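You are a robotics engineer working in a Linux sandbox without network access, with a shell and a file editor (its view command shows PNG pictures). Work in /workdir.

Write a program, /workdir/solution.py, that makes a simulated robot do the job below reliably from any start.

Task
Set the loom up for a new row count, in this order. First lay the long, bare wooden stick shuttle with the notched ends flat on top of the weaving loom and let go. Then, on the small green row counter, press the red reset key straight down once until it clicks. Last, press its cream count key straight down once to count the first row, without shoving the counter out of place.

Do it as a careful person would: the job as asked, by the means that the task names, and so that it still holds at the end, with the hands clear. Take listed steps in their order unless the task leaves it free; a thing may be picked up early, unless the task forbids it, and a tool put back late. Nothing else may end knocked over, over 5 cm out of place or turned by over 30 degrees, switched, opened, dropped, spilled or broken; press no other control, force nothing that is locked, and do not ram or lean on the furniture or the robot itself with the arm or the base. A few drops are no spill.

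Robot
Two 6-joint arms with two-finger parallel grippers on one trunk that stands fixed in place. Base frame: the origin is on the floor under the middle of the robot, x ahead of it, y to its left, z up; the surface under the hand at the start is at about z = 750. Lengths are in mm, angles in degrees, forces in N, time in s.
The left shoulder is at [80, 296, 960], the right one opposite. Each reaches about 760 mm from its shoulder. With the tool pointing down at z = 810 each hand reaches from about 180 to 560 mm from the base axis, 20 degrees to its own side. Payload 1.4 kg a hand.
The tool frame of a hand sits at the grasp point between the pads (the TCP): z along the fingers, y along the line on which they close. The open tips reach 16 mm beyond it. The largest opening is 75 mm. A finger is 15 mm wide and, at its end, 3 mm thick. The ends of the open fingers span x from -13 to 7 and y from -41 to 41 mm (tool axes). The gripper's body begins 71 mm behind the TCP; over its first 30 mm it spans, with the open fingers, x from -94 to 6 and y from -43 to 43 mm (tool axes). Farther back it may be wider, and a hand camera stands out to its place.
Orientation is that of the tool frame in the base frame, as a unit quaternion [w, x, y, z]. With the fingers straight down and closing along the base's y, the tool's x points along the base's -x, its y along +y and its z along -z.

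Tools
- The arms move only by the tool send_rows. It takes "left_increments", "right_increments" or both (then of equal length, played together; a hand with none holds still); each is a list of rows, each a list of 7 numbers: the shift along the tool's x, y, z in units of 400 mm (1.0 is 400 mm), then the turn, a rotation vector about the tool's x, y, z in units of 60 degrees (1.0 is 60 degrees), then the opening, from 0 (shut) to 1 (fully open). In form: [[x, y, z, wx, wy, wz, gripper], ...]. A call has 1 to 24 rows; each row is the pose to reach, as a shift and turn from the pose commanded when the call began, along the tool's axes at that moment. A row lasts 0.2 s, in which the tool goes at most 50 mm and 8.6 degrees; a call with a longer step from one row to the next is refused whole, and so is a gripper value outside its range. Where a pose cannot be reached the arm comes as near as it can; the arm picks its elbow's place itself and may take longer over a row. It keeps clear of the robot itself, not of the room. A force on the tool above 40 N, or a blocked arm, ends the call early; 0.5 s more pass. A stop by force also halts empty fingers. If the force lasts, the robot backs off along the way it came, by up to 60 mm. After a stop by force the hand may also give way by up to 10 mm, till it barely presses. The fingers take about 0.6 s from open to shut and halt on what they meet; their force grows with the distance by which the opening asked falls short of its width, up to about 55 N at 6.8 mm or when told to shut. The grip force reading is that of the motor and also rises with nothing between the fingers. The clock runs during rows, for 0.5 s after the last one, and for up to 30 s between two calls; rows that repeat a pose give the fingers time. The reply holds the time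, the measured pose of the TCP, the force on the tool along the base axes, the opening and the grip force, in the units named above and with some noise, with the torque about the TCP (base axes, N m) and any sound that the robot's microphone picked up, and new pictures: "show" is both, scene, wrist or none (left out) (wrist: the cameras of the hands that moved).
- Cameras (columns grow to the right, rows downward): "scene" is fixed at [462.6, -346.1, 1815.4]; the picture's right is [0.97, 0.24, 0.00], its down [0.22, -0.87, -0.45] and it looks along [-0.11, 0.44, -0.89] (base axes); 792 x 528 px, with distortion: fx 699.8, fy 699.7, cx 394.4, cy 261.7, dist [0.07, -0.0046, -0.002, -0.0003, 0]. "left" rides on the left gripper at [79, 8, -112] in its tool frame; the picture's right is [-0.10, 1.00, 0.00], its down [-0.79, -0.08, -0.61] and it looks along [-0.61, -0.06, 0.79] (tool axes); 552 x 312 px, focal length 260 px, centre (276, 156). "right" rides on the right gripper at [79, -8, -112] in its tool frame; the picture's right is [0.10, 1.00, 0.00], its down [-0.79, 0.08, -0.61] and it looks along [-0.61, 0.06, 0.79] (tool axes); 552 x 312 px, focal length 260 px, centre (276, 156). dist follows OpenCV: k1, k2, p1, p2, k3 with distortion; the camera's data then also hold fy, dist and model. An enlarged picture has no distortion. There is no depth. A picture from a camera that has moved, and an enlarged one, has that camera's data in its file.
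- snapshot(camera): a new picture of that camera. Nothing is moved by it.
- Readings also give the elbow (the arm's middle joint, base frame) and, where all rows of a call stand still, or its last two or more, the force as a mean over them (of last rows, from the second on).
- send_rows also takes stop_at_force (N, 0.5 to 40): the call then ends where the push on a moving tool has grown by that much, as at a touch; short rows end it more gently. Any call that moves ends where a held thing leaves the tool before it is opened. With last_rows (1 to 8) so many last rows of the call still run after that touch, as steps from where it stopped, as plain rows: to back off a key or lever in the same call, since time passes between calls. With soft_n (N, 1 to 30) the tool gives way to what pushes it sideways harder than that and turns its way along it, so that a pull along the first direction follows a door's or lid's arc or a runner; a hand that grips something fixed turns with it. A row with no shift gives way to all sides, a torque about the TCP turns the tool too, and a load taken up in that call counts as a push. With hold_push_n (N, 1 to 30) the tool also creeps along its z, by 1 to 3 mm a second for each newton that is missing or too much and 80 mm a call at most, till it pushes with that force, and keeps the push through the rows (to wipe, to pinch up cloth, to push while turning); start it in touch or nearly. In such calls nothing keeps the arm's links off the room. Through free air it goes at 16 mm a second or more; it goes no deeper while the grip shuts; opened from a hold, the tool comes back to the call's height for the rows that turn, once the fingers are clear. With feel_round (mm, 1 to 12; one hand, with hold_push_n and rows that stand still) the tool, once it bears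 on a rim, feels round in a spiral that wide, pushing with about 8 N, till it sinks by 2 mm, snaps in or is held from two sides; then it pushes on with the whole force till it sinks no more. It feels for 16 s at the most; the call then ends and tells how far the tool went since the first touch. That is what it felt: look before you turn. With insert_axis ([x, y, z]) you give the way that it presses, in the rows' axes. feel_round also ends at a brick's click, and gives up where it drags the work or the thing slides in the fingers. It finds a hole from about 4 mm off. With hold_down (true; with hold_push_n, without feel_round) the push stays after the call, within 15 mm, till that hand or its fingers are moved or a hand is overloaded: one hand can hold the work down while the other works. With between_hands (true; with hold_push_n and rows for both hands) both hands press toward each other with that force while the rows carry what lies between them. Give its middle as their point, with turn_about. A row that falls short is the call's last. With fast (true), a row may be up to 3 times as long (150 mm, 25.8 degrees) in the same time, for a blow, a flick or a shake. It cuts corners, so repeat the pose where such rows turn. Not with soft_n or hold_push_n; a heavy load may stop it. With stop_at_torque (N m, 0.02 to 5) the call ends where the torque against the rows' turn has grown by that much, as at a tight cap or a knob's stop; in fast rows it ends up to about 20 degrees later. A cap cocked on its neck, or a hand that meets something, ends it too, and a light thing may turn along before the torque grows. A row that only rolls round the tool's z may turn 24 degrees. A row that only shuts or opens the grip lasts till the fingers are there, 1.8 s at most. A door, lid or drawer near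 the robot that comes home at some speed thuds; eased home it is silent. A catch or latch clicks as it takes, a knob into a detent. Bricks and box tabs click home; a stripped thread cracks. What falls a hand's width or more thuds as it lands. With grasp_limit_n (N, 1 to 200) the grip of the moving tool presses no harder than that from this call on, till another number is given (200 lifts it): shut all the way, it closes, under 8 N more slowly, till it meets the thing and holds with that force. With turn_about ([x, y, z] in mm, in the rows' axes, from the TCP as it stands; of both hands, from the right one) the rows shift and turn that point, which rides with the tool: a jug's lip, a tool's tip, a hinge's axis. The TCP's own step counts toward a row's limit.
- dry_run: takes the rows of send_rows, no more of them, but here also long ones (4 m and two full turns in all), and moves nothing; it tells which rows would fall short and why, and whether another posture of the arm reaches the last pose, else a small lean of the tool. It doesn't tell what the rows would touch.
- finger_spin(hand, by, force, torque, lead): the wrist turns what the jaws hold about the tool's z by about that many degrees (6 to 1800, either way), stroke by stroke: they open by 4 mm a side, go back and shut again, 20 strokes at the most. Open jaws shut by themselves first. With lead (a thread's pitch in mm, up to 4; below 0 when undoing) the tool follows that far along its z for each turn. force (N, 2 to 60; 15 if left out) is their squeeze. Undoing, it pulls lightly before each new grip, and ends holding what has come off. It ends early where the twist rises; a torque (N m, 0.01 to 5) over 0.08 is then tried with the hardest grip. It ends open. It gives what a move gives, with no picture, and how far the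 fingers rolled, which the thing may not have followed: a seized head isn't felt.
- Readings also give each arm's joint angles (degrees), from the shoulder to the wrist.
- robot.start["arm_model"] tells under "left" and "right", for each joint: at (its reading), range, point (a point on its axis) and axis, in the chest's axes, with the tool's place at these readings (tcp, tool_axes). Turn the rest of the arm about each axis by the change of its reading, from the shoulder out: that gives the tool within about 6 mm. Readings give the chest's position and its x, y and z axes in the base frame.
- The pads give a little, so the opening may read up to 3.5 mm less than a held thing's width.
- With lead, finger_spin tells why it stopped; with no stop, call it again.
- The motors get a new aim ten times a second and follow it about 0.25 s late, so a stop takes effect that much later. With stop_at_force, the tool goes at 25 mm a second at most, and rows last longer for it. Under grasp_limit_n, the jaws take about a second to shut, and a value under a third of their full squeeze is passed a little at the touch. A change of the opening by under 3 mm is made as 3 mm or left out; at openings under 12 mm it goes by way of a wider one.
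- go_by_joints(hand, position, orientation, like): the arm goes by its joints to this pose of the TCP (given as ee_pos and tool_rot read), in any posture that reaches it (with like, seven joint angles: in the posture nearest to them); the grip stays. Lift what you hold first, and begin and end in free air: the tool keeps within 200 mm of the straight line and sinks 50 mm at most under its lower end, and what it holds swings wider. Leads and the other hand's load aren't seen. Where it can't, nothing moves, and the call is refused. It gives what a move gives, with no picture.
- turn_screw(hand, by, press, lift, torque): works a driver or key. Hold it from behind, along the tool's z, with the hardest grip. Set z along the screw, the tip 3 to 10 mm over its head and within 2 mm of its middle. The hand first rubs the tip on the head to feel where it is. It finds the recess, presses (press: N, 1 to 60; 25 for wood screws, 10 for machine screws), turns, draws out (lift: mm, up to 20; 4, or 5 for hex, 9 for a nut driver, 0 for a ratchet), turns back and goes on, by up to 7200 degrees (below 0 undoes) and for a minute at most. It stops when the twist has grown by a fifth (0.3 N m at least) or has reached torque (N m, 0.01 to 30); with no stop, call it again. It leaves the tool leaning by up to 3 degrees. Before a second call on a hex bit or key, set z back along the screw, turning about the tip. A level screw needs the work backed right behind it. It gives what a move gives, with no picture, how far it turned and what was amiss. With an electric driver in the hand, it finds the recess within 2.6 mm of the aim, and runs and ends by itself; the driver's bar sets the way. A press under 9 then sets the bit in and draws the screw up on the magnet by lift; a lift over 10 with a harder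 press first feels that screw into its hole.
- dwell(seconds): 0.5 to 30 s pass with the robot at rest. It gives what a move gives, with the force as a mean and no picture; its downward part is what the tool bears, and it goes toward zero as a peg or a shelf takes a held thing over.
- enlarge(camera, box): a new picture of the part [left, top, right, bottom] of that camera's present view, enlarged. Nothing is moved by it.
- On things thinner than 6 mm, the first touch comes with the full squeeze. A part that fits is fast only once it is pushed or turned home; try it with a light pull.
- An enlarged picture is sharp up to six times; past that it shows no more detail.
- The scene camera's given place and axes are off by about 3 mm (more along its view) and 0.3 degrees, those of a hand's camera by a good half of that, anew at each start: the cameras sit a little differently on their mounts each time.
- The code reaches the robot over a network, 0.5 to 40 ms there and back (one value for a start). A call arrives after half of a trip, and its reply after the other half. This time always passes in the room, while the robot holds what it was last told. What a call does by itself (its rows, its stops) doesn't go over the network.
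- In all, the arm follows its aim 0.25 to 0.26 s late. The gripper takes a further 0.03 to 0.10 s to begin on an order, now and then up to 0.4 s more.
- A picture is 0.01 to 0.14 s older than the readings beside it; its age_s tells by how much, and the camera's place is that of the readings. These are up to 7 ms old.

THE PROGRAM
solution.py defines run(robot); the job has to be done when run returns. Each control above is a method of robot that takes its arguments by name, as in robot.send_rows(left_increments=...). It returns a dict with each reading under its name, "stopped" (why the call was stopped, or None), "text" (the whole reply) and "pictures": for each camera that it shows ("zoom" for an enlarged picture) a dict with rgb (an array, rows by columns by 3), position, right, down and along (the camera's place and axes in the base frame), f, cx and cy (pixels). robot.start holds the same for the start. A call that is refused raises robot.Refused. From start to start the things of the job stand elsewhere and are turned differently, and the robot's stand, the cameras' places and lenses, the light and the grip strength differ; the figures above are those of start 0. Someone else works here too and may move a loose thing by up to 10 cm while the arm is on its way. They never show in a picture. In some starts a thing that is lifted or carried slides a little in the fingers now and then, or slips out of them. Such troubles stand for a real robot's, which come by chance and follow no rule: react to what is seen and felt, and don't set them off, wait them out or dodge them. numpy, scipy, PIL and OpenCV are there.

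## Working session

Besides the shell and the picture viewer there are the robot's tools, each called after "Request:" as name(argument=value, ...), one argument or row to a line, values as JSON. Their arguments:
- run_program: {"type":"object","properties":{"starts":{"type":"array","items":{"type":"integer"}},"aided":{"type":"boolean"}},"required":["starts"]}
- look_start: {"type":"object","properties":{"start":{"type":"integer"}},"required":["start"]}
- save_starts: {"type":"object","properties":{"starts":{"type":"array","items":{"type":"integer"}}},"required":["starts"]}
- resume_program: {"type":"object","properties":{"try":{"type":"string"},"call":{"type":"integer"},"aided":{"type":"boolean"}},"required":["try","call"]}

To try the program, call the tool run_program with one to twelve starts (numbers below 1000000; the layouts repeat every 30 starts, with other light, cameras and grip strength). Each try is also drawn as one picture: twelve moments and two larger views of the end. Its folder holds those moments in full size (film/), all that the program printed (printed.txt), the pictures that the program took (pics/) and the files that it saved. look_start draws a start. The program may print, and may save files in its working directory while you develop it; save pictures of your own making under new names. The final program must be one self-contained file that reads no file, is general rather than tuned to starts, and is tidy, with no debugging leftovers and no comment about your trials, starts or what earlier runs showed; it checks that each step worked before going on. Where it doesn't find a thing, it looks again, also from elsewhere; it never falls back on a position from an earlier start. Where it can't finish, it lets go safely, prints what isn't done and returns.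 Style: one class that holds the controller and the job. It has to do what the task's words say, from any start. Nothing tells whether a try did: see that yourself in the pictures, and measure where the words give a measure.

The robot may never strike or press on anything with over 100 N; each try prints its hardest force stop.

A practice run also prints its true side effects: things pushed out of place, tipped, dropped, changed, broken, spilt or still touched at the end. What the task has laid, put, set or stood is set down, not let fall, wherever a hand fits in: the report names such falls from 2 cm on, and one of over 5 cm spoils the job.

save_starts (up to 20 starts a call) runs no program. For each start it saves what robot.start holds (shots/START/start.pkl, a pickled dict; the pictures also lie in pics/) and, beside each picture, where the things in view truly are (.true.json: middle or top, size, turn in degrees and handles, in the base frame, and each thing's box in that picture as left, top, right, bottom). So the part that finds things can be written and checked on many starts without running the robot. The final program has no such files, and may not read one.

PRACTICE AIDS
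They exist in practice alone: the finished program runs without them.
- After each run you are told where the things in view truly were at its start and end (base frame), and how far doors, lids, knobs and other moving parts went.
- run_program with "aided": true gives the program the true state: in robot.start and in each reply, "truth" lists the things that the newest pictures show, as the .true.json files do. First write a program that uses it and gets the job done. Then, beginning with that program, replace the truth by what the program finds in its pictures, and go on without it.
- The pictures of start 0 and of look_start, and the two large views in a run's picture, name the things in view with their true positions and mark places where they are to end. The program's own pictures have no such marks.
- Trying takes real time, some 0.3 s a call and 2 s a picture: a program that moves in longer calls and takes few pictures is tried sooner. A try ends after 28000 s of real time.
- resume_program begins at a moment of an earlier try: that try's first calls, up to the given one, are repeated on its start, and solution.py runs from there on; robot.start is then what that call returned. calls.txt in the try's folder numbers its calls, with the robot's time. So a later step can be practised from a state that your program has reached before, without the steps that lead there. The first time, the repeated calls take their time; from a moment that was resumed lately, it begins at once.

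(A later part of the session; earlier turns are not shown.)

```bash
cd /workdir && cat dev/p2.py
```

```text
    # ---------------------------------------------------------------- kinematics

    def forward(self, hand, joints):
        """The TCP's pose at these joint angles and its Jacobian (mm and degrees per degree)."""
        model = self.robot.start["arm_model"][hand]
        rot = np.array(self.robot.start["chest axes"]).T
        shift = np.array(self.robot.start["chest position"])
        axes, points = [], []
        for angle, i in zip(joints, JOINTS):
            axis, point = np.array(model["axis"][i]), np.array(model["point"][i])
            axes.append(rot @ axis)
            points.append(rot @ point + shift)
            rot = rot @ cv2.Rodrigues(axis * np.radians(angle - model["at"][i]))[0]
            shift = points[-1] - rot @ point
        pos, axes = rot @ model["tcp"] + shift, np.array(axes)
        jacobian = np.vstack([np.radians(np.cross(axes, pos - np.array(points))).T, axes.T])
        return (pos, rot @ np.array(model["tool_axes"]).T), jacobian

    def inverse(self, hand, pose, margin=3.0):
        """Joint angles that reach a pose at least margin from their ends, or None."""
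        limits = np.array(self.robot.start["arm_model"][hand]["range"])[JOINTS]
        joints = np.array([0.0, 40.0, 80.0, 50.0, 90.0, 0.0])
        weights = np.array([1, 1, 1, 3, 3, 3.0])
        for _ in range(30):
            (pos, rot), jacobian = self.forward(hand, joints)
            miss = weights * np.r_[pose[0] - pos, self.turn_of(pose[1] @ rot.T)]
            if np.linalg.norm(miss) < 0.3:
                return joints
            jacobian = jacobian * weights[:, None]
            step = np.linalg.solve(jacobian.T @ jacobian + 0.01 * np.eye(6), jacobian.T @ miss)
            step *= min(1, 25 / np.abs(step).max())
            joints = np.clip(joints + step, limits[:, 0] + margin, limits[:, 1] - margin)
        return None

    def joints(self, hand):
        return np.array(self.now[hand + "_joint angles"])[JOINTS]

    def read_pose(self, hand):
        w, x, y, z = self.now[hand + "_tool_rot"]
        return np.array(self.now[hand + "_ee_pos"]), Rotation.from_quat([x, y, z, w]).as_matrix()

    # ---------------------------------------------------------------- where a hand truly is

    def error_basis(self, hand, joints):
        """How joint offsets, the scene camera's error and flex at the wrist shift and turn a hand."""
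        (pos, rot), jacobian = self.forward(hand, joints)
        lever = np.radians(np.cross(np.eye(3), pos - self.robot.start["pictures"]["scene"]["position"]))
        zero = np.zeros((3, 3))
        others = np.block([[np.eye(3), lever.T, zero], [zero, np.eye(3), rot]])
        return np.hstack([jacobian, others]) * ([1.2] * 6 + [5] * 3 + [0.3] * 3 + [1.5] * 3)

    def error_at(self, hand, joints):
        """The shift and turn from a read to a true pose, from the fixes in postures like this."""
        rows, values = [np.eye(15)], [np.zeros(15)]
        for at, error in self.fixes[hand]:
            weights = np.array([1, 0.6, 1, 4, 4, 4]) / np.hypot(1, np.linalg.norm(at - joints) / 30)
            rows.append(self.error_basis(hand, at) * weights[:, None])
            values.append(error * weights)
        causes = np.linalg.lstsq(np.vstack(rows), np.concatenate(values), rcond=None)[0]
        return self.error_basis(hand, joints) @ causes

    def true_pose(self, hand):
        pos, rot = self.read_pose(hand)
        error = self.error_at(hand, self.joints(hand))
        return pos + error[:3], self.turn(error[3:]) @ rot

    def as_read(self, hand, pose):
        """What the motors will read when the hand is truly at pose."""
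        joints = self.inverse(hand, pose, 0)
        error = self.error_at(hand, self.joints(hand) if joints is None else joints)
        return pose[0] - error[:3], self.turn(-error[3:]) @ pose[1]

    def corrected(self, hand, cam, error=None):
        """A picture from this hand's camera with the camera's true place."""
        if error is None:
            error = self.error_at(hand, self.joints(hand))
        tcp, rot = self.read_pose(hand)[0], self.turn(error[3:])
        return {**cam, "position": rot @ (cam["position"] - tcp) + tcp + error[:3],
                **{axis: rot @ cam[axis] for axis in ("right", "down", "along")}}

    def match_grain(self, hand, cam, error, spread, reach):
        """Refine a hand's error so that the grain it sees lies on the map's. Gives it and its fit."""
        view = self.corrected(hand, cam, error)
        points = self.grid(WORK_AREA, TABLE_Z)
        near = np.square(points - view["position"]).sum(-1) < (
            2.8 * view["f"] * (view["position"][2] - TABLE_Z))
        if not near.any():
            return error, 0.0
        window = ndimage.find_objects(np.uint8(near))[0]
        points, (known, known_mask) = points[window], (layer[window] for layer in self.grain_map)
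        rgb, seen = self.rectify(view, points)
        grain, mask = self.grain(rgb, seen & near[window])
        scores, middles, half = [], [], 16
        edge = half + reach
        for i, j in itertools.product(*(range(edge, n - edge, 22) for n in mask.shape)):
            patch = np.s_[i - half:i + half + 1, j - half:j + half + 1]
            if mask[patch].mean() > 0.5 and known_mask[patch].mean() > 0.4:
                scores.append(cv2.matchTemplate(known[i - edge:i + edge + 1, j - edge:j + edge + 1],
                                                grain[patch], cv2.TM_CCORR) / grain[patch].size)
                middles.append(points[i, j])
        if len(scores) < 25:
            return error, 0.0
        scores, middles = np.array(scores), np.array(middles)
        widened = {width: ndimage.maximum_filter(scores, (1, width, width)) for width in (1, 3, 5, 7)}
        tcp = self.read_pose(hand)[0]
        rays = (middles - view["position"]) @ self.turn(error[3:])

        def score(samples, stage):
            rots = self.turn(samples[:, 3:])
            origins = rots @ (cam["position"] - tcp) + tcp + samples[:, :3]
            ways = rays @ rots.transpose(0, 2, 1)
            lengths = (TABLE_Z - origins[:, 2:]) / ways[..., 2]
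            shifts = origins[:, None] + ways * lengths[..., None] - middles + reach
            width = 1 + 2 * int(np.clip(reach / 6 - 8 * stage, 0, 3))
            index = np.broadcast_to(np.arange(len(middles)), lengths.shape)
            return ndimage.map_coordinates(widened[width], [index, shifts[..., 0], shifts[..., 1]],
                                           order=1).mean(1)

        best = self.search(score, spread, error, rounds=12 + reach // 2, tries=300 + 8 * reach)
        return best, score(best[None], 1)[0]

    def take_fix(self, hand, cam):
        """Learn from a picture of the table where the hand truly is. Tells whether that worked."""
        stages = [(24, 1.0), (10, 0.3), (5, 0.1)]
        for first in (1, 0) if self.fixes[hand] else (0, 0):
            error, fit = self.error_at(hand, self.joints(hand)), 0.0
            for reach, scale in stages[first:]:
                spread = scale * np.array([9, 9, 6, 3.5, 3.5, 3.5])
                error, fit = self.match_grain(hand, cam, error, spread, reach)
            if fit > 0.33:
                self.fixes[hand].append((self.joints(hand), error))
                return True
        return False

    # ---------------------------------------------------------------- moving

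    def send(self, hand, poses, **options):
        """Play poses, as the motors read them, as steps from where the hand is."""
        pos, rot = self.read_pose(hand)
        rows = [[*(rot.T @ (p - pos) / 400), *(self.turn_of(rot.T @ r) / 60),
                 self.opening[hand] / MAX_OPENING] for p, r in poses]
        self.now = self.robot.send_rows(**{hand + "_increments": np.array(rows).tolist()}, **options)
        return self.now

    def between(self, start, end, count):
        turn = self.turn_of(end[1] @ start[1].T)
        return [(start[0] + t * (end[0] - start[0]), self.turn(t * turn) @ start[1])
                for t in np.arange(1, count + 1) / count]

    def line(self, hand, pose, speed=30.0):
        """Go straight to a true pose, by at most speed a row."""
        start, end = self.read_pose(hand), self.as_read(hand, pose)
        count = max(np.linalg.norm(end[0] - start[0]) / speed,
                    np.linalg.norm(self.turn_of(end[1] @ start[1].T)) / min(speed / 5, 8))
        return self.send(hand, self.between(start, end, int(np.clip(np.ceil(count), 1, 24))))

    def travel(self, hand, pose):
        """Swing through free air to a true pose by the joints, never below the lower end."""
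        goal = self.inverse(hand, self.as_read(hand, pose), 0.5)
        if goal is None:
            goal = self.inverse(hand, pose, 0)
        if goal is None:
            raise RuntimeError(f"the {hand} hand can't reach {np.round(pose[0])}")
        for _ in range(4):
            start, (pos, rot) = self.joints(hand), self.read_pose(hand)
            path = [self.forward(hand, start + t * (goal - start))[0] for t in np.linspace(0, 1, 161)]
            floor = min(path[0][0][2], path[-1][0][2])
            path = [(np.r_[p[:2], max(p[2], floor)], r) for p, r in path]
            rows = []
            for here, after in zip(path, path[1:] + path[-1:]):
                if (after is here or np.linalg.norm(after[0] - pos) > 42
                        or np.linalg.norm(self.turn_of(after[1] @ rot.T)) > 7.5):
                    pos, rot = here
                    rows.append(here)
            self.send(hand, rows[:24])
            if np.linalg.norm(self.read_pose(hand)[0] - path[-1][0]) < 14:
                return
        raise RuntimeError(f"the {hand} arm was held up on its way")

    def set_opening(self, hand, opening):
        self.opening[hand] = opening
        self.send(hand, [self.read_pose(hand)] * 4)

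    def rise(self, hand, height, speed=25.0):
        """Go up till the TCP is at this height, drawing back where the arm's reach asks for it."""
        pos, rot = self.true_pose(hand)
        inward = np.r_[(self.now[hand + "_elbow"] - pos)[:2], 0]
        for back in range(0, 200, 10):
            goal = (np.r_[pos[:2], height] + back * inward / np.linalg.norm(inward), rot)
            if self.inverse(hand, goal, 1) is not None:
                break
        for _ in range(3):
            if self.true_pose(hand)[0][2] < height - 5:
                self.line(hand, goal, speed)

    def park(self, hand):
        pos, yaw = PARK[hand]
        if np.linalg.norm(self.read_pose(hand)[0] - pos) > 40:
            self.rise(hand, TABLE_Z + 115)
            self.travel(hand, (np.array(pos, float), self.tool_down(yaw)))

    def nudge(self, hand, pose, down, gain=0.7):
        """Sink by down and make up a share of what is amiss sideways and in turn. Gives the sinking."""
        (pos, rot), (true_pos, true_rot) = self.read_pose(hand), self.true_pose(hand)
        shift = np.r_[gain * (pose[0] - true_pos)[:2], -down]
        turn = gain * self.turn_of(pose[1] @ true_rot.T)
        count = int(max(np.linalg.norm(shift) / 8, np.linalg.norm(turn) / 2)) + 1
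        self.send(hand, self.between((pos, rot), (pos + shift, self.turn(turn) @ rot), min(count, 24)))
        return pos[2] - self.read_pose(hand)[0][2]

    def push(self, hand):
        return self.now[hand + "_wrist_force"][2]

    def hover(self, hand, pose, height, within):
        """Come down to height over a true pose and centre on it. Tells whether that worked.

        Sinking in short steps keeps the joints' friction on one side, so the hand runs true.
        """
        for _ in range(18):
            miss = self.true_pose(hand)[0] - pose[0]
            gap = miss[2] - height
            if gap < 2 and np.hypot(*miss[:2]) < within:
                return True
            self.nudge(hand, pose, np.clip(0.6 * gap, 0 if gap < 2 else 2.5, 25))
            if self.now["stopped"] or self.push(hand) > 11:
                return False
        return np.hypot(*miss[:2]) < 2 * within

    def touch_down(self, hand, pose):
        """Sink till the hand bears lightly on something. Gives its height over pose, None if lost."""
        behind = 0.0
        for _ in range(24):
            gap = self.true_pose(hand)[0][2] - pose[0][2]
            if gap < -5 or behind > (4 if gap < 3 else 10):
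                break
            step = np.clip(0.5 * gap, 2.5, 6)
            behind = max(0.0, behind + 0.85 * step - self.nudge(hand, pose, step, 0.5 * (gap > 3)))
            if self.now["stopped"]:
                break
        return self.true_pose(hand)[0][2] - pose[0][2]

    # ---------------------------------------------------------------- looking

    def picture(self, camera):
        return self.robot.snapshot(camera=camera)["pictures"][camera]

    def close_up(self, camera, cam, middle, radius):
        """An enlarged picture round a point, given an ordinary one from the same place."""
        rows, columns = cam["rgb"].shape[:2]
        size = 2 * radius * cam["f"] / np.linalg.norm(middle - cam["position"])
        half = np.array([columns, rows]) / 2 * np.clip(size / rows, 1 / 6, 0.9)
        centre = np.clip(self.project(cam, middle), half, [columns, rows] - half)
        box = [int(value) for value in (*(centre - half), *(centre + half))]
        return self.robot.enlarge(camera=camera, box=box)["pictures"]["zoom"]

    def survey(self):
        """The scene camera's picture with both arms out of the way."""
        for hand in PARK:
            self.park(hand)
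        return self.picture("scene")

    def map_table(self, scene, middles):
        """Map the table's grain and its bare parts, in finer detail round the given points."""
        points = self.grid(WORK_AREA, TABLE_Z)
        rgb, seen = self.rectify(scene, points)
        for middle in middles:
            finer, covered = self.rectify(self.close_up("scene", scene, middle, 200), points)
            both = covered & seen
            finer *= np.median(rgb[both], 0) / np.maximum(np.median(finer[both], 0), 1)
            rgb[covered] = finer[covered]
        self.grain_map = self.grain(rgb, seen)
        self.bare_map = self.is_table(rgb) & seen

    def on_loom(self, point, margin=0.0):
        local = self.loom[1].T @ (point - self.loom[0])
        return bool((np.abs(local[:2]) < np.add(LOOM_HALF, margin)).all())

    def lies_free(self, shuttle):
        """Whether no part of the shuttle is over the loom."""
        return not any(self.on_loom(shuttle[0] + x * shuttle[1][:, 0], -8)
                       for x in np.linspace(-SHUTTLE_HALF, SHUTTLE_HALF, 5))

    def find_shuttle(self, scene):
        """The shuttle's pose from the scene camera, or None."""
        for pose, sides, ends in self.shuttle_candidates(scene)[:3]:
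            if sides + ends < 1.0:
                break
            spread = [4, 2, 0.2, 0.2, 0.2, 1.5]
            if not self.lies_free(pose):
                ray = pose[0] - scene["position"]
                lift = (WARP_Z - TABLE_Z) * (1 if self.on_loom(pose[0]) else 0.5)
                pose, spread = (pose[0] + ray * lift / ray[2], pose[1]), [5, 4, 3, 1, 3, 2]
            pose, sides, ends = self.fit_shuttle(self.close_up("scene", scene, pose[0], 150), pose, spread)
            if sides > 0.6 and ends > 0.6:
                return pose
        return None

    # ---------------------------------------------------------------- planning the carry

    def grip_pose(self, shuttle, grip):
        """The TCP's pose for a grip (offset toward the shuttle's near end, pitch)."""
        offset, pitch = grip
        rot = shuttle[1] @ self.tool_down(0, pitch)
        return shuttle[0] + shuttle[1] @ [-offset, 0, -SHUTTLE_THICK] - rot @ TIP_EDGE, rot

    def can_work(self, hand, pose, heights):
        return all(self.inverse(hand, (pose[0] + height * UP, pose[1])) is not None for height in heights)

    def cluttered(self, shuttle, place, area):
        """The share of an area, in the axes of place, that is neither bare table nor shuttle."""
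        points = self.grid(area, 0, 2.0).reshape(-1, 3) @ place[1].T + place[0]
        local = (points - shuttle[0]) @ shuttle[1]
        own = (np.abs(local[:, 0]) < SHUTTLE_HALF + 7) & (np.abs(local[:, 1]) < SHUTTLE_WIDTH / 2 + 5)
        cells = (points[:, :2] - [WORK_AREA[0], WORK_AREA[2]]).T
        return np.mean(~own & (ndimage.map_coordinates(np.uint8(self.bare_map), cells, order=0) == 0))

    def places_on_loom(self):
        """Shuttle poses on the bare warp, those straight across it first."""
        x0, x1, y0, y1 = BARE_WARP
        pos, rot = self.loom
        for angle, x in ((90, 20), (90, -5), (72, 20), (72, 5), (56, 25)):
            for sign in (1, -1):
                middle = pos + rot @ [x, (y0 + y1) / 2 - 5, SHUTTLE_THICK]
                yield middle, rot @ self.turn(sign * angle * UP)

    def places_on_table(self, shuttle):
        """Free shuttle poses on the table, those nearest to the left arm first."""
        shoulder = np.array(self.robot.start["arm_model"]["left"]["point"][0])
        spots = self.grid((380, 580, -160, 120), TABLE_Z + SHUTTLE_THICK, 20).reshape(-1, 3)
        places = [(spot, self.turn(yaw * UP)) for yaw in (-15, 0, -30, 15) for spot in spots]
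        places = [place for place in places if self.lies_free(place)
                  and self.cluttered(shuttle, place, (-140, 140, -34, 34)) < 0.004]
        return sorted(places, key=lambda place: np.linalg.norm((place[0] - shoulder)[:2]))[:30]

    def plan(self, shuttle, hand, places):
        """The best (shuttle pose, grip, place) with which a hand can take it to one of places."""
        options = []
        for flip, offset, pitch in itertools.product((0, 180), (0, 20, 35, 50, 65, 80, 92),
                                                     (0, 10, 15, 20, 25, 30, 35)):
            pose = (shuttle[0], shuttle[1] @ self.turn(flip * UP))
            cost = offset / 30 + (pitch / 20) ** 2 + 2 * (pitch > 30)
            if self.lies_free(shuttle):
                cost += 100 * self.cluttered(shuttle, pose, (-offset - 12, -offset + 20, -32, 32))
            options.append((cost, pose, (offset, pitch)))
        for _, pose, grip in sorted(options, key=lambda option: option[0]):
            start = self.grip_pose(pose, grip)
            if not self.can_work(hand, start, (CARRY_Z + SHUTTLE_THICK - pose[0][2], 0)):
                continue
            for place in places:
                end = self.grip_pose(place, grip)
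                lifted = [(p[0] + (CARRY_Z + SHUTTLE_THICK - s[0][2]) * UP, p[1])
                          for p, s in ((start, pose), (end, place))]
                if self.can_work(hand, end, (0,)) and all(
                        self.can_work(hand, step, (0,)) for step in self.between(*lifted, 5)[::-1]):
                    return pose, grip, place
        return None

    # ---------------------------------------------------------------- the shuttle

    def holds(self, hand):
        return abs(self.now[hand + "_grip_width"] - SHUTTLE_WIDTH + 1.5) < 4.5

    def sight_shuttle(self, hand, shuttle, slack):
        """The shuttle's pose from the hand's camera, or None where it isn't as expected."""
        cam = self.picture(hand)
        fixed = self.take_fix(hand, cam)
        sure = [0.7, 0.3, 0.3] if self.lies_free(shuttle) and fixed else [5, 3, 3]
        spread = [slack, slack, *sure, 1.5 if fixed else 3]
        pose, sides, ends = self.fit_shuttle(self.corrected(hand, cam), shuttle, spread)
        if sides > 0.55 and ends > 0.3:
            if self.lies_free(pose):
                pose = (np.r_[pose[0][:2], TABLE_Z + SHUTTLE_THICK], self.turn(self.heading(pose[1]) * UP))
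            return pose
        scene = self.close_up("scene", self.robot.start["pictures"]["scene"], shuttle[0], 150)
        pose, sides, ends = self.fit_shuttle(scene, shuttle, [2, 2, 0.2, 0.2, 0.2, 1])
        return pose if self.fixes[hand] and sides > 0.3 and ends > 0.4 else None

    def pick(self, hand, shuttle, grip):
        """Grip the shuttle by its edges. Gives its pose in the tool frame, or None."""
        self.opening[hand] = SHUTTLE_WIDTH + 18
        pos, rot = self.grip_pose(shuttle, grip)
        view = pos - (SHUTTLE_HALF - 30 - grip[0]) * shuttle[1][:, 0]
        views = [(view + [0, 0, up] - back * shuttle[1][:, 0], rot)
                 for up, back in ((100, 0), (100, 30), (80, 30), (65, 30))] + [(pos + 60 * UP, rot)]
        self.travel(hand, next((v for v in views if self.can_work(hand, v, (0,))), views[-1]))
        shuttle = self.sight_shuttle(hand, shuttle, 6)
        if shuttle is None:
            return None
        pos, rot = self.grip_pose(shuttle, grip)
        self.line(hand, (pos + 55 * UP, rot))
        if not self.hover(hand, (pos, rot), 26, 3):
            return None
        shuttle = self.sight_shuttle(hand, shuttle, 3)
        if shuttle is None:
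            return None
        pose = self.grip_pose(shuttle, grip)
        if not self.hover(hand, pose, 13, 2) or self.touch_down(hand, pose) > 4.5:
            return None
        self.set_opening(hand, 0)
        if not self.holds(hand):
            return None
        pos, rot = self.grip_pose((np.zeros(3), np.eye(3)), grip)
        return -rot.T @ pos, rot.T

    def sight_held(self, hand, held):
        """The shuttle's pose in the tool frame, as the hand's camera shows it now."""
        cam = self.picture(hand)
        pos, rot = self.read_pose(hand)
        pivot = held[1].T @ (TIP - held[0])
        pose, sides, ends = self.fit_shuttle(cam, (pos + rot @ held[0], rot @ held[1]),
                                             [7, 1.5, 1.5, 2, 3, 1.5], pivot)
        if sides > 0.5:
            held = rot.T @ (pose[0] - pos), rot.T @ pose[1]
        return held, cam

    @staticmethod
    def tool_for(shuttle, held):
        """The TCP's pose that puts the held shuttle at a pose."""
        rot = shuttle[1] @ held[1].T
        return shuttle[0] - rot @ held[0], rot

    def carry(self, hand, held, place):
        """Lift the shuttle and carry it level to over place. Gives how it is held, None if lost."""
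        pos, rot = self.true_pose(hand)
        self.rise(hand, pos[2] + CARRY_Z + SHUTTLE_THICK - (pos + rot @ held[0])[2], 15)
        if not self.holds(hand):
            return None
        held, _ = self.sight_held(hand, held)
        pos, rot = self.true_pose(hand)
        ends = [self.tool_for((np.r_[p[:2], CARRY_Z + SHUTTLE_THICK], self.turn(self.heading(r) * UP)), held)
                for p, r in ((pos + rot @ held[0], rot @ held[1]), place)]
        for pose in self.between(*ends, 3):
            self.line(hand, pose, 22)
            if not self.holds(hand):
                return None
        held, cam = self.sight_held(hand, held)
        self.take_fix(hand, cam)
        return held

    def lay(self, hand, held, place):
        """Set the held shuttle down flat at place and let go. Tells whether it was set down."""
        pose = self.tool_for(place, held)
        self.hover(hand, pose, 14, 4)
        if not self.holds(hand):
            return False
        held, _ = self.sight_held(hand, held)
        pose = self.tool_for(place, held)
        self.hover(hand, pose, 9, 5)
        self.touch_down(hand, pose)
        held_to_the_end = self.holds(hand)
        self.let_go(hand)
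        return held_to_the_end

    def let_go(self, hand):
        self.set_opening(hand, SHUTTLE_WIDTH + 22)
        self.rise(hand, self.true_pose(hand)[0][2] + 40, 12)

    def lies_on_warp(self, shuttle):
        x, y, _ = self.loom[1].T @ (shuttle[0] - self.loom[0])
        x0, x1, y0, y1 = BARE_WARP
        ends = x + SHUTTLE_HALF * (self.loom[1].T @ shuttle[1])[0, 0] * np.array([-1, 1])
        return x0 < x < x1 and y0 + 30 < y < y1 - 30 and ends.max() < x1 + 15

    def lay_shuttle(self):
        """Bring the shuttle onto the loom's bare warp, starting over till it is seen lying there."""
        laid = False
        for _ in range(10):
            scene = self.survey()
            self.loom = self.find_loom(scene) or self.loom
            shuttle = self.find_shuttle(scene) if self.loom else None
            if shuttle is None:
                continue
            if laid and self.lies_on_warp(shuttle):
                return
            self.map_table(scene, [self.loom[0], shuttle[0]])
            hand, plan = "left", self.plan(shuttle, "left", list(self.places_on_loom()))
            direct = plan is not None
            if not direct:
                hand, plan = "right", self.plan(shuttle, "right", self.places_on_table(shuttle))
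            if plan is None:
                raise RuntimeError("the shuttle is out of reach")
            shuttle, grip, place = plan
            held = self.pick(hand, shuttle, grip)
            held = held and self.carry(hand, held, place)
            laid = bool(held) and self.lay(hand, held, place) and direct
            if self.opening[hand] == 0:
                self.let_go(hand)
        raise RuntimeError("the shuttle isn't seen lying on the loom")

    # ---------------------------------------------------------------- the counter

    def key_pose(self, counter, name, rot):
        """The TCP's pose with the shut fingers' end on a key."""
        return counter[0] + counter[1] @ [*KEYS[name][:2], KEY_HEIGHT] - rot @ TIP, rot

    def sight_counter(self, hand, counter, wide=False):
        """The counter's pose and a close-up of it from the hand's camera; the pose may be None."""
        cam = self.picture(hand)
        if wide:
            self.take_fix(hand, cam)
            x, y, _ = counter[0]
            counter = self.find_counter(self.corrected(hand, cam), (x - 130, x + 130, y - 130, y + 130))
            if counter is None:
                return None, None
        zoom = self.corrected(hand, self.close_up(hand, self.corrected(hand, cam), counter[0], 42))
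        return self.fit_counter(zoom, counter, [2.5, 2.5, 2.5, 0.3, 0.3, 1.5]), zoom

    def press(self, hand, counter, name, rot):
        pose = self.key_pose(counter, name, rot)
        self.line(hand, (pose[0] + 50 * UP, rot))
        self.hover(hand, pose, 20, 2)
        counter, zoom = self.sight_counter(hand, counter)
        pose = self.key_pose(counter, name, rot)
        self.hover(hand, pose, 6, 1.2)
        behind = 0.0
        while behind < 18:
            gap = self.true_pose(hand)[0][2] - pose[0][2]
            behind = max(0.0, behind + 2 - self.nudge(hand, pose, 2, 0.5 * (gap > 3)))
            if "click" in str(self.now.get("heard")) or gap < -6:
                break
        self.rise(hand, pose[0][2] + 35, 40)
        return self.sight_counter(hand, counter)[0]

    def work_counter(self):
        hand = "right"
        scene = self.survey()
        counter = self.find_counter(scene, WORK_AREA)
        self.map_table(scene, [counter[0]])
        rot = self.tool_down(35)
        self.opening[hand] = 0
        self.travel(hand, (self.key_pose(counter, "reset", rot)[0] + 95 * UP, rot))
        counter, _ = self.sight_counter(hand, counter, True)
        for name in KEYS:
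            counter = self.press(hand, counter, name, rot)
        self.park(hand)

    def run(self):
        self.lay_shuttle()
        self.work_counter()


def run(robot):
    LoomJob(robot).run()
```

```bash
cd /workdir && cat dev/dbg.py dev/mk.sh dev/t1.py dev/v.py dev/kin.py dev/lib.py; ls runs; ls runs/009_start7
```

```text
# ======== development wrapper ========
import pickle, time, traceback
def _fmt(v):
    if isinstance(v, dict): return 'cam' if 'rgb' in v else 'reply'
    if isinstance(v, np.ndarray):
        if v.shape == (3, 3): return 'R' + str(Rotation.from_matrix(v).as_euler('ZYX', degrees=True).round(1).tolist())
        return str(v.round(1).tolist()) if v.size < 8 else 'arr'
    if isinstance(v, (tuple, list)): return '(' + ' '.join(_fmt(x) for x in v[:6]) + ')'
    if isinstance(v, float): return '%.2f' % v
    return str(v)
class _Proxy:
    def __init__(s, r, out): s.r = r; s.start = r.start; s.Refused = r.Refused; s.out = out; s.n = 0; s.log = [r.start]; s.job = None
    def __getattr__(s, name):
        f = getattr(s.r, name)
        def call(**kw):
            r = f(**kw); s.n += 1; s.log.append(r)
            if name == 'send_rows':
                h = 'left' if 'left_increments' in kw else 'right'
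                extra = [l for l in r['text'].split('\n') if l.split(':')[0] not in s.start and 'allow' not in l]
                s.out.write(f"    #{s.n} t{r['time_s']} {h[0]} n{len(kw[h+'_increments'])} {r[h+'_ee_pos']} F{r[h+'_wrist_force']} w{r[h+'_grip_width']} {r['stopped'] or ''} {extra or ''}\n")
            else:
                tr = [(t['centre'], t.get('yaw'), t.get('tilt')) for t in r.get('truth') or [] if 'long stick' in t['name']]
                s.out.write(f"    #{s.n} {name} {kw.get('camera')} {tr or ''}\n")
            return r
        return call
def run(robot):
    out = open('trace.txt', 'w'); p = _Proxy(robot, out); job = LoomJob(p); rec = []
    def wrap(name):
        f = getattr(job, name)
        def g(*a, **k):
            t = time.process_time(); r = f(*a, **k)
            out.write(f"{name} {_fmt([x for x in a if not isinstance(x, dict)][:3]) if name not in ('fit_shuttle','fit_counter','match_grain','plan') else ''} -> {_fmt(r)} [{time.process_time()-t:.1f}s]\n")
            if name in ('fit_shuttle', 'fit_counter'): rec.append((name, p.n, a, r))
            if name in ('take_fix',) and r: out.write('   fix ' + _fmt(job.fixes[a[0]][-1][1]) + '\n')
            return r
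        setattr(job, name, g)
    for n in _TRACED:
        if hasattr(job, n): wrap(n)
    try: job.run()
    except Exception: traceback.print_exc(file=out); print(traceback.format_exc()[-300:])
    out.close(); pickle.dump(p.log, open('log.pkl', 'wb'))
    pickle.dump([x for x in rec if x[2][0]['rgb'].shape[1] < 700 or x[2][0].get('dist') is None], open('fits.pkl', 'wb'))
_TRACED = 'find_loom find_shuttle find_counter plan pick carry lay sight_shuttle sight_held sight_counter take_fix hover touch_down press read_display tip_shift lies_on_warp'.split()
cd /workdir; cat dev/p1.py dev/p2.py > dev/job.py; cat dev/job.py dev/dbg.py > solution.py; python3 -m py_compile solution.py
from kin import *
from p1 import *
import time,sys
class Rb: pass
for s in map(int,sys.argv[1:]):
    d,t=load(s); rb=Rb(); rb.start=d; j=LoomJob(rb); cam=d['pictures']['scene']
    L=j.find_loom(cam); C=j.shuttle_candidates(cam); K=j.find_counter(cam,WORK_AREA)
    sh=t['long stick shuttle']; ck=np.array(t['row counter count key']['centre'])
    e=(C[0][0][0]-sh['centre'])[:2]; el=(L[0]-t['weaving loom']['centre'])[:2]-e
    ek=None if K is None else (K[0]-ck+[11,-14,0])[:2]-e
    if K is None or abs(ek).max()>3 or abs(j.heading(K[1]))>2 or abs(el).max()>7 or C[0][1]+C[0][2]<1.9 or C[1][1]+C[1][2]>1.45:
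        print(s,el.round(),[(round(float(c[1]),2),round(float(c[2]),2)) for c in C[:2]],ek,K and j.heading(K[1]))
from lib import *
from PIL import Image
import sys
def sheet(ims,n,name='/workdir/dev/v.png'):
    h=max(i.shape[0] for i in ims); w=max(i.shape[1] for i in ims)
    W=np.zeros((h*((len(ims)+n-1)//n),w*n,3),np.uint8)
    for k,i in enumerate(ims):
        if i.ndim==2: i=np.dstack([i]*3)
        W[k//n*h:k//n*h+i.shape[0],k%n*w:k%n*w+i.shape[1]]=np.clip(i,0,255)
    Image.fromarray(W).save(name)
def pics(run):
    L=pickle.load(open(f'/workdir/runs/{run}/log.pkl','rb'))
    return [(r,c,p) for r in L[int('arm_model' in L[0]):] for c,p in (r.get('pictures') or {}).items()]
def ortho(c,x0,x1,y0,y1,z,res=1.,img=None):
    X,Y=np.meshgrid(np.arange(x0,x1,res),np.arange(y0,y1,res),indexing='ij')
    P=np.dstack([X,Y,np.full_like(X,z)]); u=project(c,P).astype(np.float32)
    u[((P-c['position'])@c['along'])<1]=-10
    return cv2.remap(c['rgb'] if img is None else img,u[...,0]-.5,u[...,1]-.5,cv2.INTER_CUBIC)
def patch(c,ctr,yaw,a,b,res,z):
    U,V=np.meshgrid(np.arange(-a,a,res),np.arange(-b,b,res)); cs,sn=np.cos(np.radians(yaw)),np.sin(np.radians(yaw))
    u=project(c,np.dstack([ctr[0]+cs*U+sn*V,ctr[1]+sn*U-cs*V,np.full_like(U,z)])).astype(np.float32)
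    return cv2.remap(c['rgb'],u[...,0]-.5,u[...,1]-.5,cv2.INTER_CUBIC)
from lib import *
class Kin:
    def __init__(s,start,h):
        m=start['arm_model'][h]; s.idx=[0,1,3,4,5,6]
        C=np.array(start['chest axes']).T; c=np.array(start['chest position'])
        s.at=np.array(m['at'])[s.idx]; s.rng=np.array(m['range'])[s.idx]
        s.pt=np.array(m['point'])[s.idx]@C.T+c; s.ax=np.array(m['axis'])[s.idx]@C.T
        s.ax/=np.linalg.norm(s.ax,axis=1)[:,None]
        s.p=C@np.array(m['tcp'])+c; s.R=Rot.from_matrix(C@np.array(m['tool_axes']).T).as_matrix()
    def fk(s,q):
        R=np.eye(3); t=np.zeros(3); A=[];P=[]
        for i in range(6):
            A.append(R@s.ax[i]); P.append(R@s.pt[i]+t)
            Ri=cv2.Rodrigues(s.ax[i]*np.radians(q[i]-s.at[i]))[0]
            t=R@(s.pt[i]-Ri@s.pt[i])+t; R=R@Ri
        p=R@s.p+t; A=np.array(A);P=np.array(P)
        J=np.vstack([np.cross(A,p-P).T,A.T])
        return p,R@s.R,J
    def ik(s,p,R,q=None,margin=3):
        q=s.at.copy() if q is None else np.array(q,float)
        for it in range(60):
            p0,R0,J=s.fk(q)
            e=np.r_[p-p0,200*cv2.Rodrigues(R@R0.T)[0].ravel()]
            if np.linalg.norm(e)<.05: break
            J=J*np.r_[1,1,1,200,200,200][:,None]
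            dq=np.degrees(np.linalg.solve(J.T@J+25*np.eye(6),J.T@e))
            dq*=min(1,20/np.abs(dq).max())
            q=np.clip(q+dq,s.rng[:,0]+margin,s.rng[:,1]-margin)
        return q,np.linalg.norm(e)
def load(s):
    d=pickle.load(open(f'/workdir/shots/{s}/start.pkl','rb')); t={}
    for c in ('scene','left','right'):
        for x in json.load(open(f'/workdir/shots/{s}/pics/000_{c}.true.json'))['things']: t[x['name']]=x
    return d,t
import numpy as np, cv2, pickle, json
from scipy.spatial.transform import Rotation as Rot
def q2R(q): return Rot.from_quat([q[1],q[2],q[3],q[0]]).as_matrix()
def down(yaw,pitch=0):
    return Rot.from_euler('z',yaw,degrees=True).as_matrix()@Rot.from_euler('y',-pitch,degrees=True).as_matrix()@np.diag([-1.,1,-1])
def project(c,P):
    P=np.asarray(P,float); d=P-np.asarray(c['position'])
    z=d@np.asarray(c['along']); x=d@np.asarray(c['right'])/z; y=d@np.asarray(c['down'])/z
    if c.get('dist') is not None:
        k1,k2,p1,p2,k3=c['dist']; r2=x*x+y*y; g=1+k1*r2+k2*r2**2+k3*r2**3
        x,y=x*g+2*p1*x*y+p2*(r2+2*x*x), y*g+p1*(r2+2*y*y)+2*p2*x*y
    return np.stack([c['cx']+c['f']*x,c['cy']+c.get('fy',c['f'])*y],-1)
class Arm:
    def __init__(s,robot):
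        s.r=robot; s.last=robot.start; s.g={'left':1.,'right':1.}; s.log=[]
    def pose(s,h): return np.array(s.last[h+'_ee_pos']),q2R(s.last[h+'_tool_rot'])
    def go(s,h,p,R=None,g=None,step=40,hold=0,**kw):
        p0,R0=s.pose(h)
        if R is None: R=R0
        if g is not None: s.g[h]=g
        d=R0.T@(np.array(p)-p0); w=Rot.from_matrix(R0.T@R).as_rotvec(degrees=True)
        n=int(max(1,np.ceil(np.linalg.norm(d)/step),np.ceil(np.linalg.norm(w)/8)))
        rows=[[*(d*i/n/400),*(w*i/n/60),s.g[h]] for i in range(1,n+1)]
        rows+=[rows[-1]]*hold
        s.last=s.r.send_rows(**{h+'_increments':[[float(v) for v in r] for r in rows]},**kw)
        p1,R1=s.pose(h)
        print(h,'aim',np.round(p,1),'got',p1,'rot err',Rot.from_matrix(R1@R.T).as_rotvec(degrees=True).round(1),'F',s.last[h+'_wrist_force'],s.last['stopped'],'t',s.last['time_s'])
        s.log.append(s.last)
        return s.last
    def keep(s,x): s.log.append(x); return x
    def save(s): pickle.dump(s.log,open('log.pkl','wb'))
class Cmd:
    def __init__(s,robot):
        s.r=robot; s.last=robot.start; s.g={'left':1.,'right':1.}; s.log=[robot.start]
        s.c={h:(np.array(s.last[h+'_ee_pos']),q2R(s.last[h+'_tool_rot'])) for h in s.g}
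    def pose(s,h): return np.array(s.last[h+'_ee_pos']),q2R(s.last[h+'_tool_rot'])
    def go(s,h,p,R=None,g=None,step=40,hold=0,tag='',**kw):
        p0,R0=s.c[h]; p=np.array(p,float)
        if R is None: R=R0
        if g is not None: s.g[h]=g
        d=R0.T@(p-p0); w=Rot.from_matrix(R0.T@R).as_rotvec(degrees=True)
        n=int(max(1,np.ceil(np.linalg.norm(d)/step-1e-6),np.ceil(np.linalg.norm(w)/8)))
        rows=[[*(d*i/n/400),*(w*i/n/60),s.g[h]] for i in range(1,n+1)]
        rows+=[rows[-1]]*hold
        s.last=s.r.send_rows(**{h+'_increments':[[float(v) for v in r] for r in rows]},**kw)
        s.c[h]=(p,R); s.last['cmd']=(h,p,R); s.last['tag']=tag
        s.log.append(s.last)
        return s.last
    def by(s,h,d,**kw): return s.go(h,s.c[h][0]+d,**kw)
    def keep(s,x): s.log.append(x); return x
    def save(s): pickle.dump(s.log,open('log.pkl','wb'))
003_start0
004_start0
004_start1
004_start24
004_start7
005_start1
006_start1
007_start7
007_start9
009_start7
calls.txt
film
film.png
fits.pkl
log.pkl
pics
printed.txt
solution.py
trace.txt
```

```bash
cd /workdir && cat runs/009_start7/trace.txt; cat runs/009_start7/printed.txt | head -30; ls runs/009_start7/pics | head -50
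```

```text
    #1 t3.1 l n12 [232.9, 539.8, 959.9] F[5.1, 4.6, 1.1] w74.9  
    #2 t6.1 r n12 [229.2, -539.8, 962.6] F[-0.7, 3.7, 0.5] w74.9  
    #3 snapshot scene [([509.0, -38.0, 753.0], -177.0, 0)]
find_loom () -> ([483.1, 251.1, 774.0] R[-14.5, 0.0, 0.0]) [1.3s]
    #4 enlarge scene [([509.0, -38.0, 753.0], -177.0, 0)]
find_shuttle () -> ([494.8, -29.1, 757.0] R[3.0, 0.0, -0.0]) [4.8s]
    #5 enlarge scene [([509.0, -38.0, 753.0], -177.0, 0)]
    #6 enlarge scene [([509.0, -38.0, 753.0], -177.0, 0)]
plan  -> (([494.8, -29.1, 757.0] R[3.0, 0.0, -0.0]) (0 20) ([505.3, 257.2, 781.0] R[75.5, 0.0, 0.0])) [0.3s]
    #7 t19.6 l n18 [395.8, -31.9, 874.2] F[-4.1, 5.4, -0.6] w45.8  
    #8 snapshot left [([509.0, -38.0, 753.0], -177.0, 0)]
take_fix (left) -> True [2.2s]
   fix [-12.8, 10.8, -4.6, 0.3, -0.1, -2.0]
sight_shuttle (left ([494.8, -29.1, 757.0] R[3.0, 0.0, -0.0]) 6) -> ([494.4, -28.7, 757.0] R[3.0, 0.0, 0.0]) [2.5s]
    #9 t23.7 l n5 [502.6, -40.0, 832.5] F[-4.5, 4.4, 1.8] w45.8  ["left hand out of reach, approached as far as the arm can: row 5 (row 5: the arm can't take that pose from this posture; short by 8.0 mm and 0.0 degrees)"]
    #10 t25.0 l n3 [501.2, -34.4, 796.3] F[-2.5, 2.0, -0.5] w45.8  
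    #11 t25.7 l n1 [507.2, -36.5, 802.8] F[3.4, -3.8, -0.7] w45.8  
    #12 t26.4 l n1 [505.4, -34.7, 796.2] F[3.2, -4.5, -0.6] w45.8  
hover (left ([494.1, -28.7, 766.9] R[-177.0, 20.0, -180.0]) 26) -> True [0.0s]
    #13 snapshot left [([509.0, -38.0, 753.0], -177.0, 0)]
take_fix (left) -> True [1.3s]
   fix [-13.9, 8.9, -4.5, 0.5, -0.0, -2.1]
sight_shuttle (left ([494.4, -28.7, 757.0] R[3.0, 0.0, 0.0]) 3) -> ([494.9, -29.0, 757.0] R[2.9, 0.0, 0.0]) [1.7s]
    #14 t28.8 l n1 [510.5, -39.4, 802.3] F[-5.1, 3.5, 1.4] w45.8  
    #15 t29.7 l n2 [504.4, -35.4, 780.2] F[-8.0, 6.7, -0.1] w45.8  
    #16 t30.6 l n1 [510.2, -39.1, 784.1] F[7.3, -6.2, -1.1] w45.8  
    #17 t31.4 l n1 [508.6, -37.7, 786.0] F[-7.8, 5.4, 1.6] w45.8  
hover (left ([494.6, -29.0, 766.9] R[-177.1, 20.0, -180.0]) 13) -> True [0.0s]
    #18 t32.1 l n1 [507.0, -36.4, 776.0] F[-6.8, 5.6, 0.3] w45.8  
    #19 t32.8 l n1 [509.0, -37.3, 778.0] F[0.5, -1.0, 0.2] w45.8  
    #20 t33.5 l n1 [510.1, -39.0, 777.5] F[1.3, -1.2, 0.7] w45.8  
    #21 t34.3 l n1 [508.7, -37.5, 769.4] F[4.2, -3.9, 1.6] w45.8  
    #22 t35.0 l n1 [508.7, -37.4, 769.4] F[7.1, -6.0, 0.9] w45.8  
    #23 t35.7 l n1 [508.6, -37.6, 769.2] F[-2.3, 1.5, 0.9] w45.8  
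touch_down (left ([494.6, -29.0, 766.9] R[-177.1, 20.0, -180.0])) -> -2.39 [0.1s]
    #24 t37.2 l n4 [508.5, -37.2, 769.2] F[2.1, -2.2, 1.9] w26.2  ['left_mean force: [0.11, -0.72, 1.42]', 'right_mean force: [-0.36, 1.27, 0.21]']
pick (left ([494.8, -29.1, 757.0] R[3.0, 0.0, -0.0]) (0 20)) -> ([3.1, 0.0, 9.4] R[180.0, -20.0, 180.0]) [4.4s]
    #25 t38.8 l n5 [505.3, -34.5, 812.5] F[-2.2, 1.8, -1.2] w26.2  ["left hand out of reach, approached as far as the arm can: row 5 (row 5: the arm can't take that pose from this posture; short by 14.0 mm and 0.0 degrees)"]
    #26 t39.6 l n2 [508.3, -37.5, 828.5] F[0.0, -0.6, -0.4] w26.2  ["left hand out of reach, approached as far as the arm can: row 1 (row 1: the arm can't take that pose from this posture; short by 5.0 mm and 0.0 degrees)"]
    #27 t40.3 l n1 [503.2, -32.3, 814.4] F[2.1, -1.6, -1.6] w26.2  ["left hand out of reach, approached as far as the arm can: row 1 (row 1: the arm can't take that pose from this posture; short by 4.0 mm and 1.0 degrees)"]
    #28 snapshot left [([504.0, -32.0, 798.0], -177.0, 1)]
sight_held (left ([3.1, 0.0, 9.4] R[180.0, -20.0, 180.0])) -> (([-14.5, -0.1, 15.9] R[-179.8, -23.2, -179.1]) cam) [0.2s]
    #29 t42.3 l n6 [503.8, 52.2, 830.9] F[8.5, -6.0, -0.3] w26.2  
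    #30 t44.0 l n6 [511.8, 142.5, 832.0] F[-0.9, -0.3, -1.1] w26.2  
    #31 t45.7 l n6 [514.8, 234.3, 831.5] F[6.2, -2.1, -0.6] w26.2  
    #32 snapshot left [([514.0, 234.0, 818.0], -104.0, 2)]
sight_held (left ([-14.5, -0.1, 15.9] R[-179.8, -23.2, -179.1])) -> (([-16.1, 1.2, 16.6] R[-179.7, -23.2, -180.0]) cam) [0.3s]
take_fix (left) -> False [1.3s]
carry (left ([3.1, 0.0, 9.4] R[180.0, -20.0, 180.0]) ([505.3, 257.2, 781.0] R[75.5, 0.0, 0.0])) -> ([-16.1, 1.2, 16.6] R[-179.7, -23.2, -180.0]) [2.0s]
    #33 t48.3 l n2 [514.2, 232.5, 827.1] F[-9.7, 3.2, 0.1] w26.2  
    #34 t49.2 l n2 [512.4, 232.2, 814.5] F[-3.7, 1.9, 0.6] w26.2  
    #35 t49.9 l n1 [512.7, 231.9, 809.1] F[-3.7, 2.8, -0.1] w26.2  
hover (left ([501.2, 236.2, 790.0] R[-104.2, 23.2, -179.9]) 14) -> True [0.0s]
    #36 snapshot left [([511.0, 234.0, 796.0], -103.0, 1)]
sight_held (left ([-16.1, 1.2, 16.6] R[-179.7, -23.2, -180.0])) -> (([-11.6, 1.7, 14.1] R[-179.6, -22.9, 179.4]) cam) [0.3s]
    #37 t50.9 l n1 [516.4, 233.6, 805.3] F[-9.8, 2.3, 0.4] w26.2  
    #38 t51.7 l n1 [517.0, 233.7, 803.0] F[-1.6, 0.4, 0.4] w26.2  
hover (left ([503.1, 241.1, 789.4] R[-104.3, 22.9, 179.6]) 9) -> True [0.0s]
    #39 t52.4 l n1 [520.3, 232.6, 801.0] F[-1.7, -0.3, 2.3] w26.2  
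    #40 t53.1 l n1 [519.3, 233.9, 796.8] F[-0.5, -0.4, 1.4] w26.2  
    #41 t53.8 l n1 [517.7, 235.0, 793.7] F[0.3, -0.7, 1.6] w26.2  
    #42 t54.5 l n1 [517.4, 234.8, 792.3] F[0.6, -0.7, 2.0] w26.2  
    #43 t55.3 l n1 [516.0, 235.1, 788.7] F[-5.7, 1.2, 0.9] w26.2  
    #44 t56.0 l n1 [516.2, 235.2, 787.0] F[-0.2, -1.3, 2.1] w26.2  
touch_down (left ([503.1, 241.1, 789.4] R[-104.3, 22.9, 179.6])) -> -5.55 [0.1s]
    #45 t57.5 l n4 [516.1, 235.1, 787.0] F[-0.1, -0.7, 1.2] w50.4  ['left_mean force: [-0.58, -0.23, 1.55]', 'right_mean force: [-0.53, 1.07, 0.15]']
    #46 t58.9 l n4 [511.6, 236.7, 812.8] F[-0.2, -1.0, -2.7] w50.4  
    #47 t59.8 l n2 [515.9, 235.2, 827.9] F[7.6, -1.7, -1.7] w50.4  
lay (left ([-16.1, 1.2, 16.6] R[-179.7, -23.2, -180.0]) ([505.3, 257.2, 781.0] R[75.5, 0.0, 0.0])) -> True [0.5s]
    #48 t60.7 l n2 [515.7, 235.5, 867.0] F[0.2, -0.2, -2.5] w50.4  
    #49 t63.6 l n11 [237.6, 542.0, 962.7] F[0.0, -1.3, -0.7] w50.4  
    #50 snapshot scene [([515.0, 235.0, 774.0], -104.0, 1)]
find_loom () -> ([483.1, 250.9, 774.0] R[-14.5, 0.0, 0.0]) [1.4s]
    #51 enlarge scene [([515.0, 235.0, 774.0], -104.0, 1)]
find_shuttle () -> ([501.7, 239.2, 778.2] R[77.0, -7.3, -0.2]) [5.0s]
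lies_on_warp (([501.7, 239.2, 778.2] R[77.0, -7.3, -0.2])) -> True [0.0s]
    #52 snapshot scene [([515.0, 235.0, 774.0], -104.0, 1)]
find_counter ((120 920 -520 620)) -> ([277.8, -70.4, 767.0] R[-1.5, -0.0, 0.0]) [2.7s]
    #53 enlarge scene [([515.0, 235.0, 774.0], -104.0, 1)]
    #54 t78.1 r n15 [289.2, -50.7, 888.2] F[-1.2, -2.0, 1.0] w0.0  
    #55 snapshot right [([515.0, 235.0, 774.0], -104.0, 1)]
take_fix (right) -> True [2.9s]
   fix [-17.8, 9.5, -2.0, 1.7, 1.5, -5.5]
find_counter ((147.79 407.79 -200.40 59.60)) -> ([278.2, -69.7, 767.0] R[-0.7, 0.0, -0.0]) [0.3s]
    #56 enlarge right [([515.0, 235.0, 774.0], -104.0, 1)]
sight_counter (right ([277.8, -70.4, 767.0] R[-1.5, -0.0, 0.0]) True) -> (([278.8, -69.8, 764.6] R[-0.4, 0.0, -0.0]) cam) [3.5s]
    #57 t82.5 r n2 [308.8, -55.1, 839.3] F[-1.5, -3.0, 1.1] w0.0  
    #58 t83.6 r n3 [306.5, -58.3, 819.9] F[-1.2, 0.7, 2.0] w0.0  
    #59 t84.4 r n1 [307.5, -59.9, 812.5] F[0.4, 1.2, 1.5] w0.0  
    #60 t85.1 r n1 [307.1, -61.3, 808.8] F[-3.5, -3.1, 1.6] w0.0  
    #61 t85.8 r n1 [309.4, -59.3, 808.4] F[0.0, 0.9, 1.9] w0.0  
hover (right ([289.9, -49.8, 786.1] R[-145.0, 0.0, -180.0]) 20) -> True [0.0s]
    #62 snapshot right [([515.0, 235.0, 774.0], -104.0, 1)]
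    #63 enlarge right [([515.0, 235.0, 774.0], -104.0, 1)]
sight_counter (right ([278.8, -69.8, 764.6] R[-0.4, 0.0, -0.0])) -> (([278.5, -68.8, 763.9] R[-0.7, 0.1, 0.0]) cam) [0.3s]
    #64 t87.1 r n2 [309.9, -57.7, 801.4] F[-1.8, 0.3, 2.0] w0.0  
    #65 t87.8 r n1 [308.4, -59.2, 796.8] F[-2.8, -1.8, 2.4] w0.0  
    #66 t88.5 r n1 [308.0, -58.1, 794.3] F[-0.9, -0.9, 1.9] w0.0  
hover (right ([289.8, -49.0, 785.4] R[-145.0, 0.0, -180.0]) 6) -> True [0.0s]
    #67 t89.2 r n1 [308.4, -58.2, 792.6] F[-0.2, 0.4, 1.9] w0.0  
    #68 t90.0 r n1 [308.3, -58.7, 791.2] F[-1.0, -0.6, 2.4] w0.0  
    #69 t90.7 r n1 [308.4, -58.5, 789.3] F[2.6, 2.2, 2.7] w0.0  ['heard: click']
    #70 t91.4 r n1 [303.2, -64.4, 809.8] F[-3.1, -1.4, -3.4] w0.0  
    #71 t92.1 r n1 [310.4, -57.5, 823.8] F[3.2, 4.7, -2.7] w0.0  
    #72 snapshot right [([515.0, 235.0, 774.0], -104.0, 1)]
    #73 enlarge right [([515.0, 235.0, 774.0], -104.0, 1)]
sight_counter (right ([278.5, -68.8, 763.9] R[-0.7, 0.1, 0.0])) -> (([279.0, -68.8, 763.9] R[-0.6, 0.1, 0.0]) cam) [0.2s]
press (right ([278.8, -69.8, 764.6] R[-0.4, 0.0, -0.0]) reset) -> ([279.0, -68.8, 763.9] R[-0.6, 0.1, 0.0]) [0.7s]
    #74 t93.3 r n2 [309.4, -88.0, 839.4] F[4.9, 4.8, -1.5] w0.0  
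    #75 t94.4 r n3 [308.9, -89.4, 828.6] F[0.1, 0.7, 2.5] w0.0  
    #76 t95.3 r n2 [306.6, -92.1, 814.7] F[-5.2, -3.5, 2.1] w0.0  
    #77 t96.0 r n1 [307.9, -91.5, 811.0] F[-1.9, -0.2, 0.8] w0.0  
    #78 t96.8 r n1 [308.5, -91.0, 808.9] F[0.1, 0.7, 1.9] w0.0  
hover (right ([289.9, -82.9, 785.4] R[-145.0, 0.0, -180.0]) 20) -> True [0.0s]
    #79 snapshot right [([515.0, 235.0, 774.0], -104.0, 1)]
    #80 enlarge right [([515.0, 235.0, 774.0], -104.0, 1)]
sight_counter (right ([279.0, -68.8, 763.9] R[-0.6, 0.1, 0.0])) -> (([278.1, -69.7, 762.9] R[-0.5, 0.1, 0.1]) cam) [0.2s]
    #81 t97.9 r n2 [307.8, -92.7, 799.3] F[-0.9, 0.5, 2.0] w0.0  
    #82 t98.6 r n1 [307.2, -92.7, 796.2] F[0.4, 0.4, 1.1] w0.0  
    #83 t99.4 r n1 [306.8, -93.6, 792.5] F[-0.5, -0.9, 1.3] w0.0  
hover (right ([289.0, -83.8, 784.3] R[-145.0, 0.0, -180.0]) 6) -> True [0.0s]
    #84 t100.1 r n1 [306.5, -93.6, 790.1] F[1.0, 1.3, 1.9] w0.0  
    #85 t100.8 r n1 [306.6, -93.7, 788.7] F[1.2, 1.3, 2.4] w0.0  ['heard: click']
    #86 t101.5 r n1 [301.4, -97.4, 812.1] F[-0.5, -0.3, -3.2] w0.0  
    #87 t102.2 r n1 [307.6, -93.6, 821.4] F[-0.4, 0.0, -2.7] w0.0  
    #88 snapshot right [([515.0, 235.0, 774.0], -104.0, 1)]
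    #89 enlarge right [([515.0, 235.0, 774.0], -104.0, 1)]
sight_counter (right ([278.1, -69.7, 762.9] R[-0.5, 0.1, 0.1])) -> (([277.9, -70.0, 762.6] R[-0.5, 0.1, 0.1]) cam) [0.3s]
press (right ([279.0, -68.8, 763.9] R[-0.6, 0.1, 0.0]) count) -> ([277.9, -70.0, 762.6] R[-0.5, 0.1, 0.1]) [0.6s]
    #90 t103.5 r n2 [308.0, -93.8, 867.1] F[0.8, -0.6, -2.3] w0.0  
    #91 t107.0 r n14 [236.2, -547.9, 959.5] F[-0.5, 2.5, -2.9] w0.0  
000_left.json
000_left.png
000_right.json
000_right.png
000_scene.json
000_scene.png
004_scene.json
004_scene.png
005_zoom.json
005_zoom.png
007_zoom.json
007_zoom.png
008_zoom.json
008_zoom.png
011_left.json
011_left.png
017_left.json
017_left.png
034_left.json
034_left.png
039_left.json
039_left.png
044_left.json
044_left.png
060_scene.json
060_scene.png
061_zoom.json
061_zoom.png
063_scene.json
063_scene.png
064_zoom.json
064_zoom.png
067_right.json
067_right.png
068_zoom.json
068_zoom.png
075_right.json
075_right.png
076_zoom.json
076_zoom.png
086_right.json
086_right.png
087_zoom.json
087_zoom.png
094_right.json
094_right.png
095_zoom.json
095_zoom.png
104_right.json
104_right.png
```

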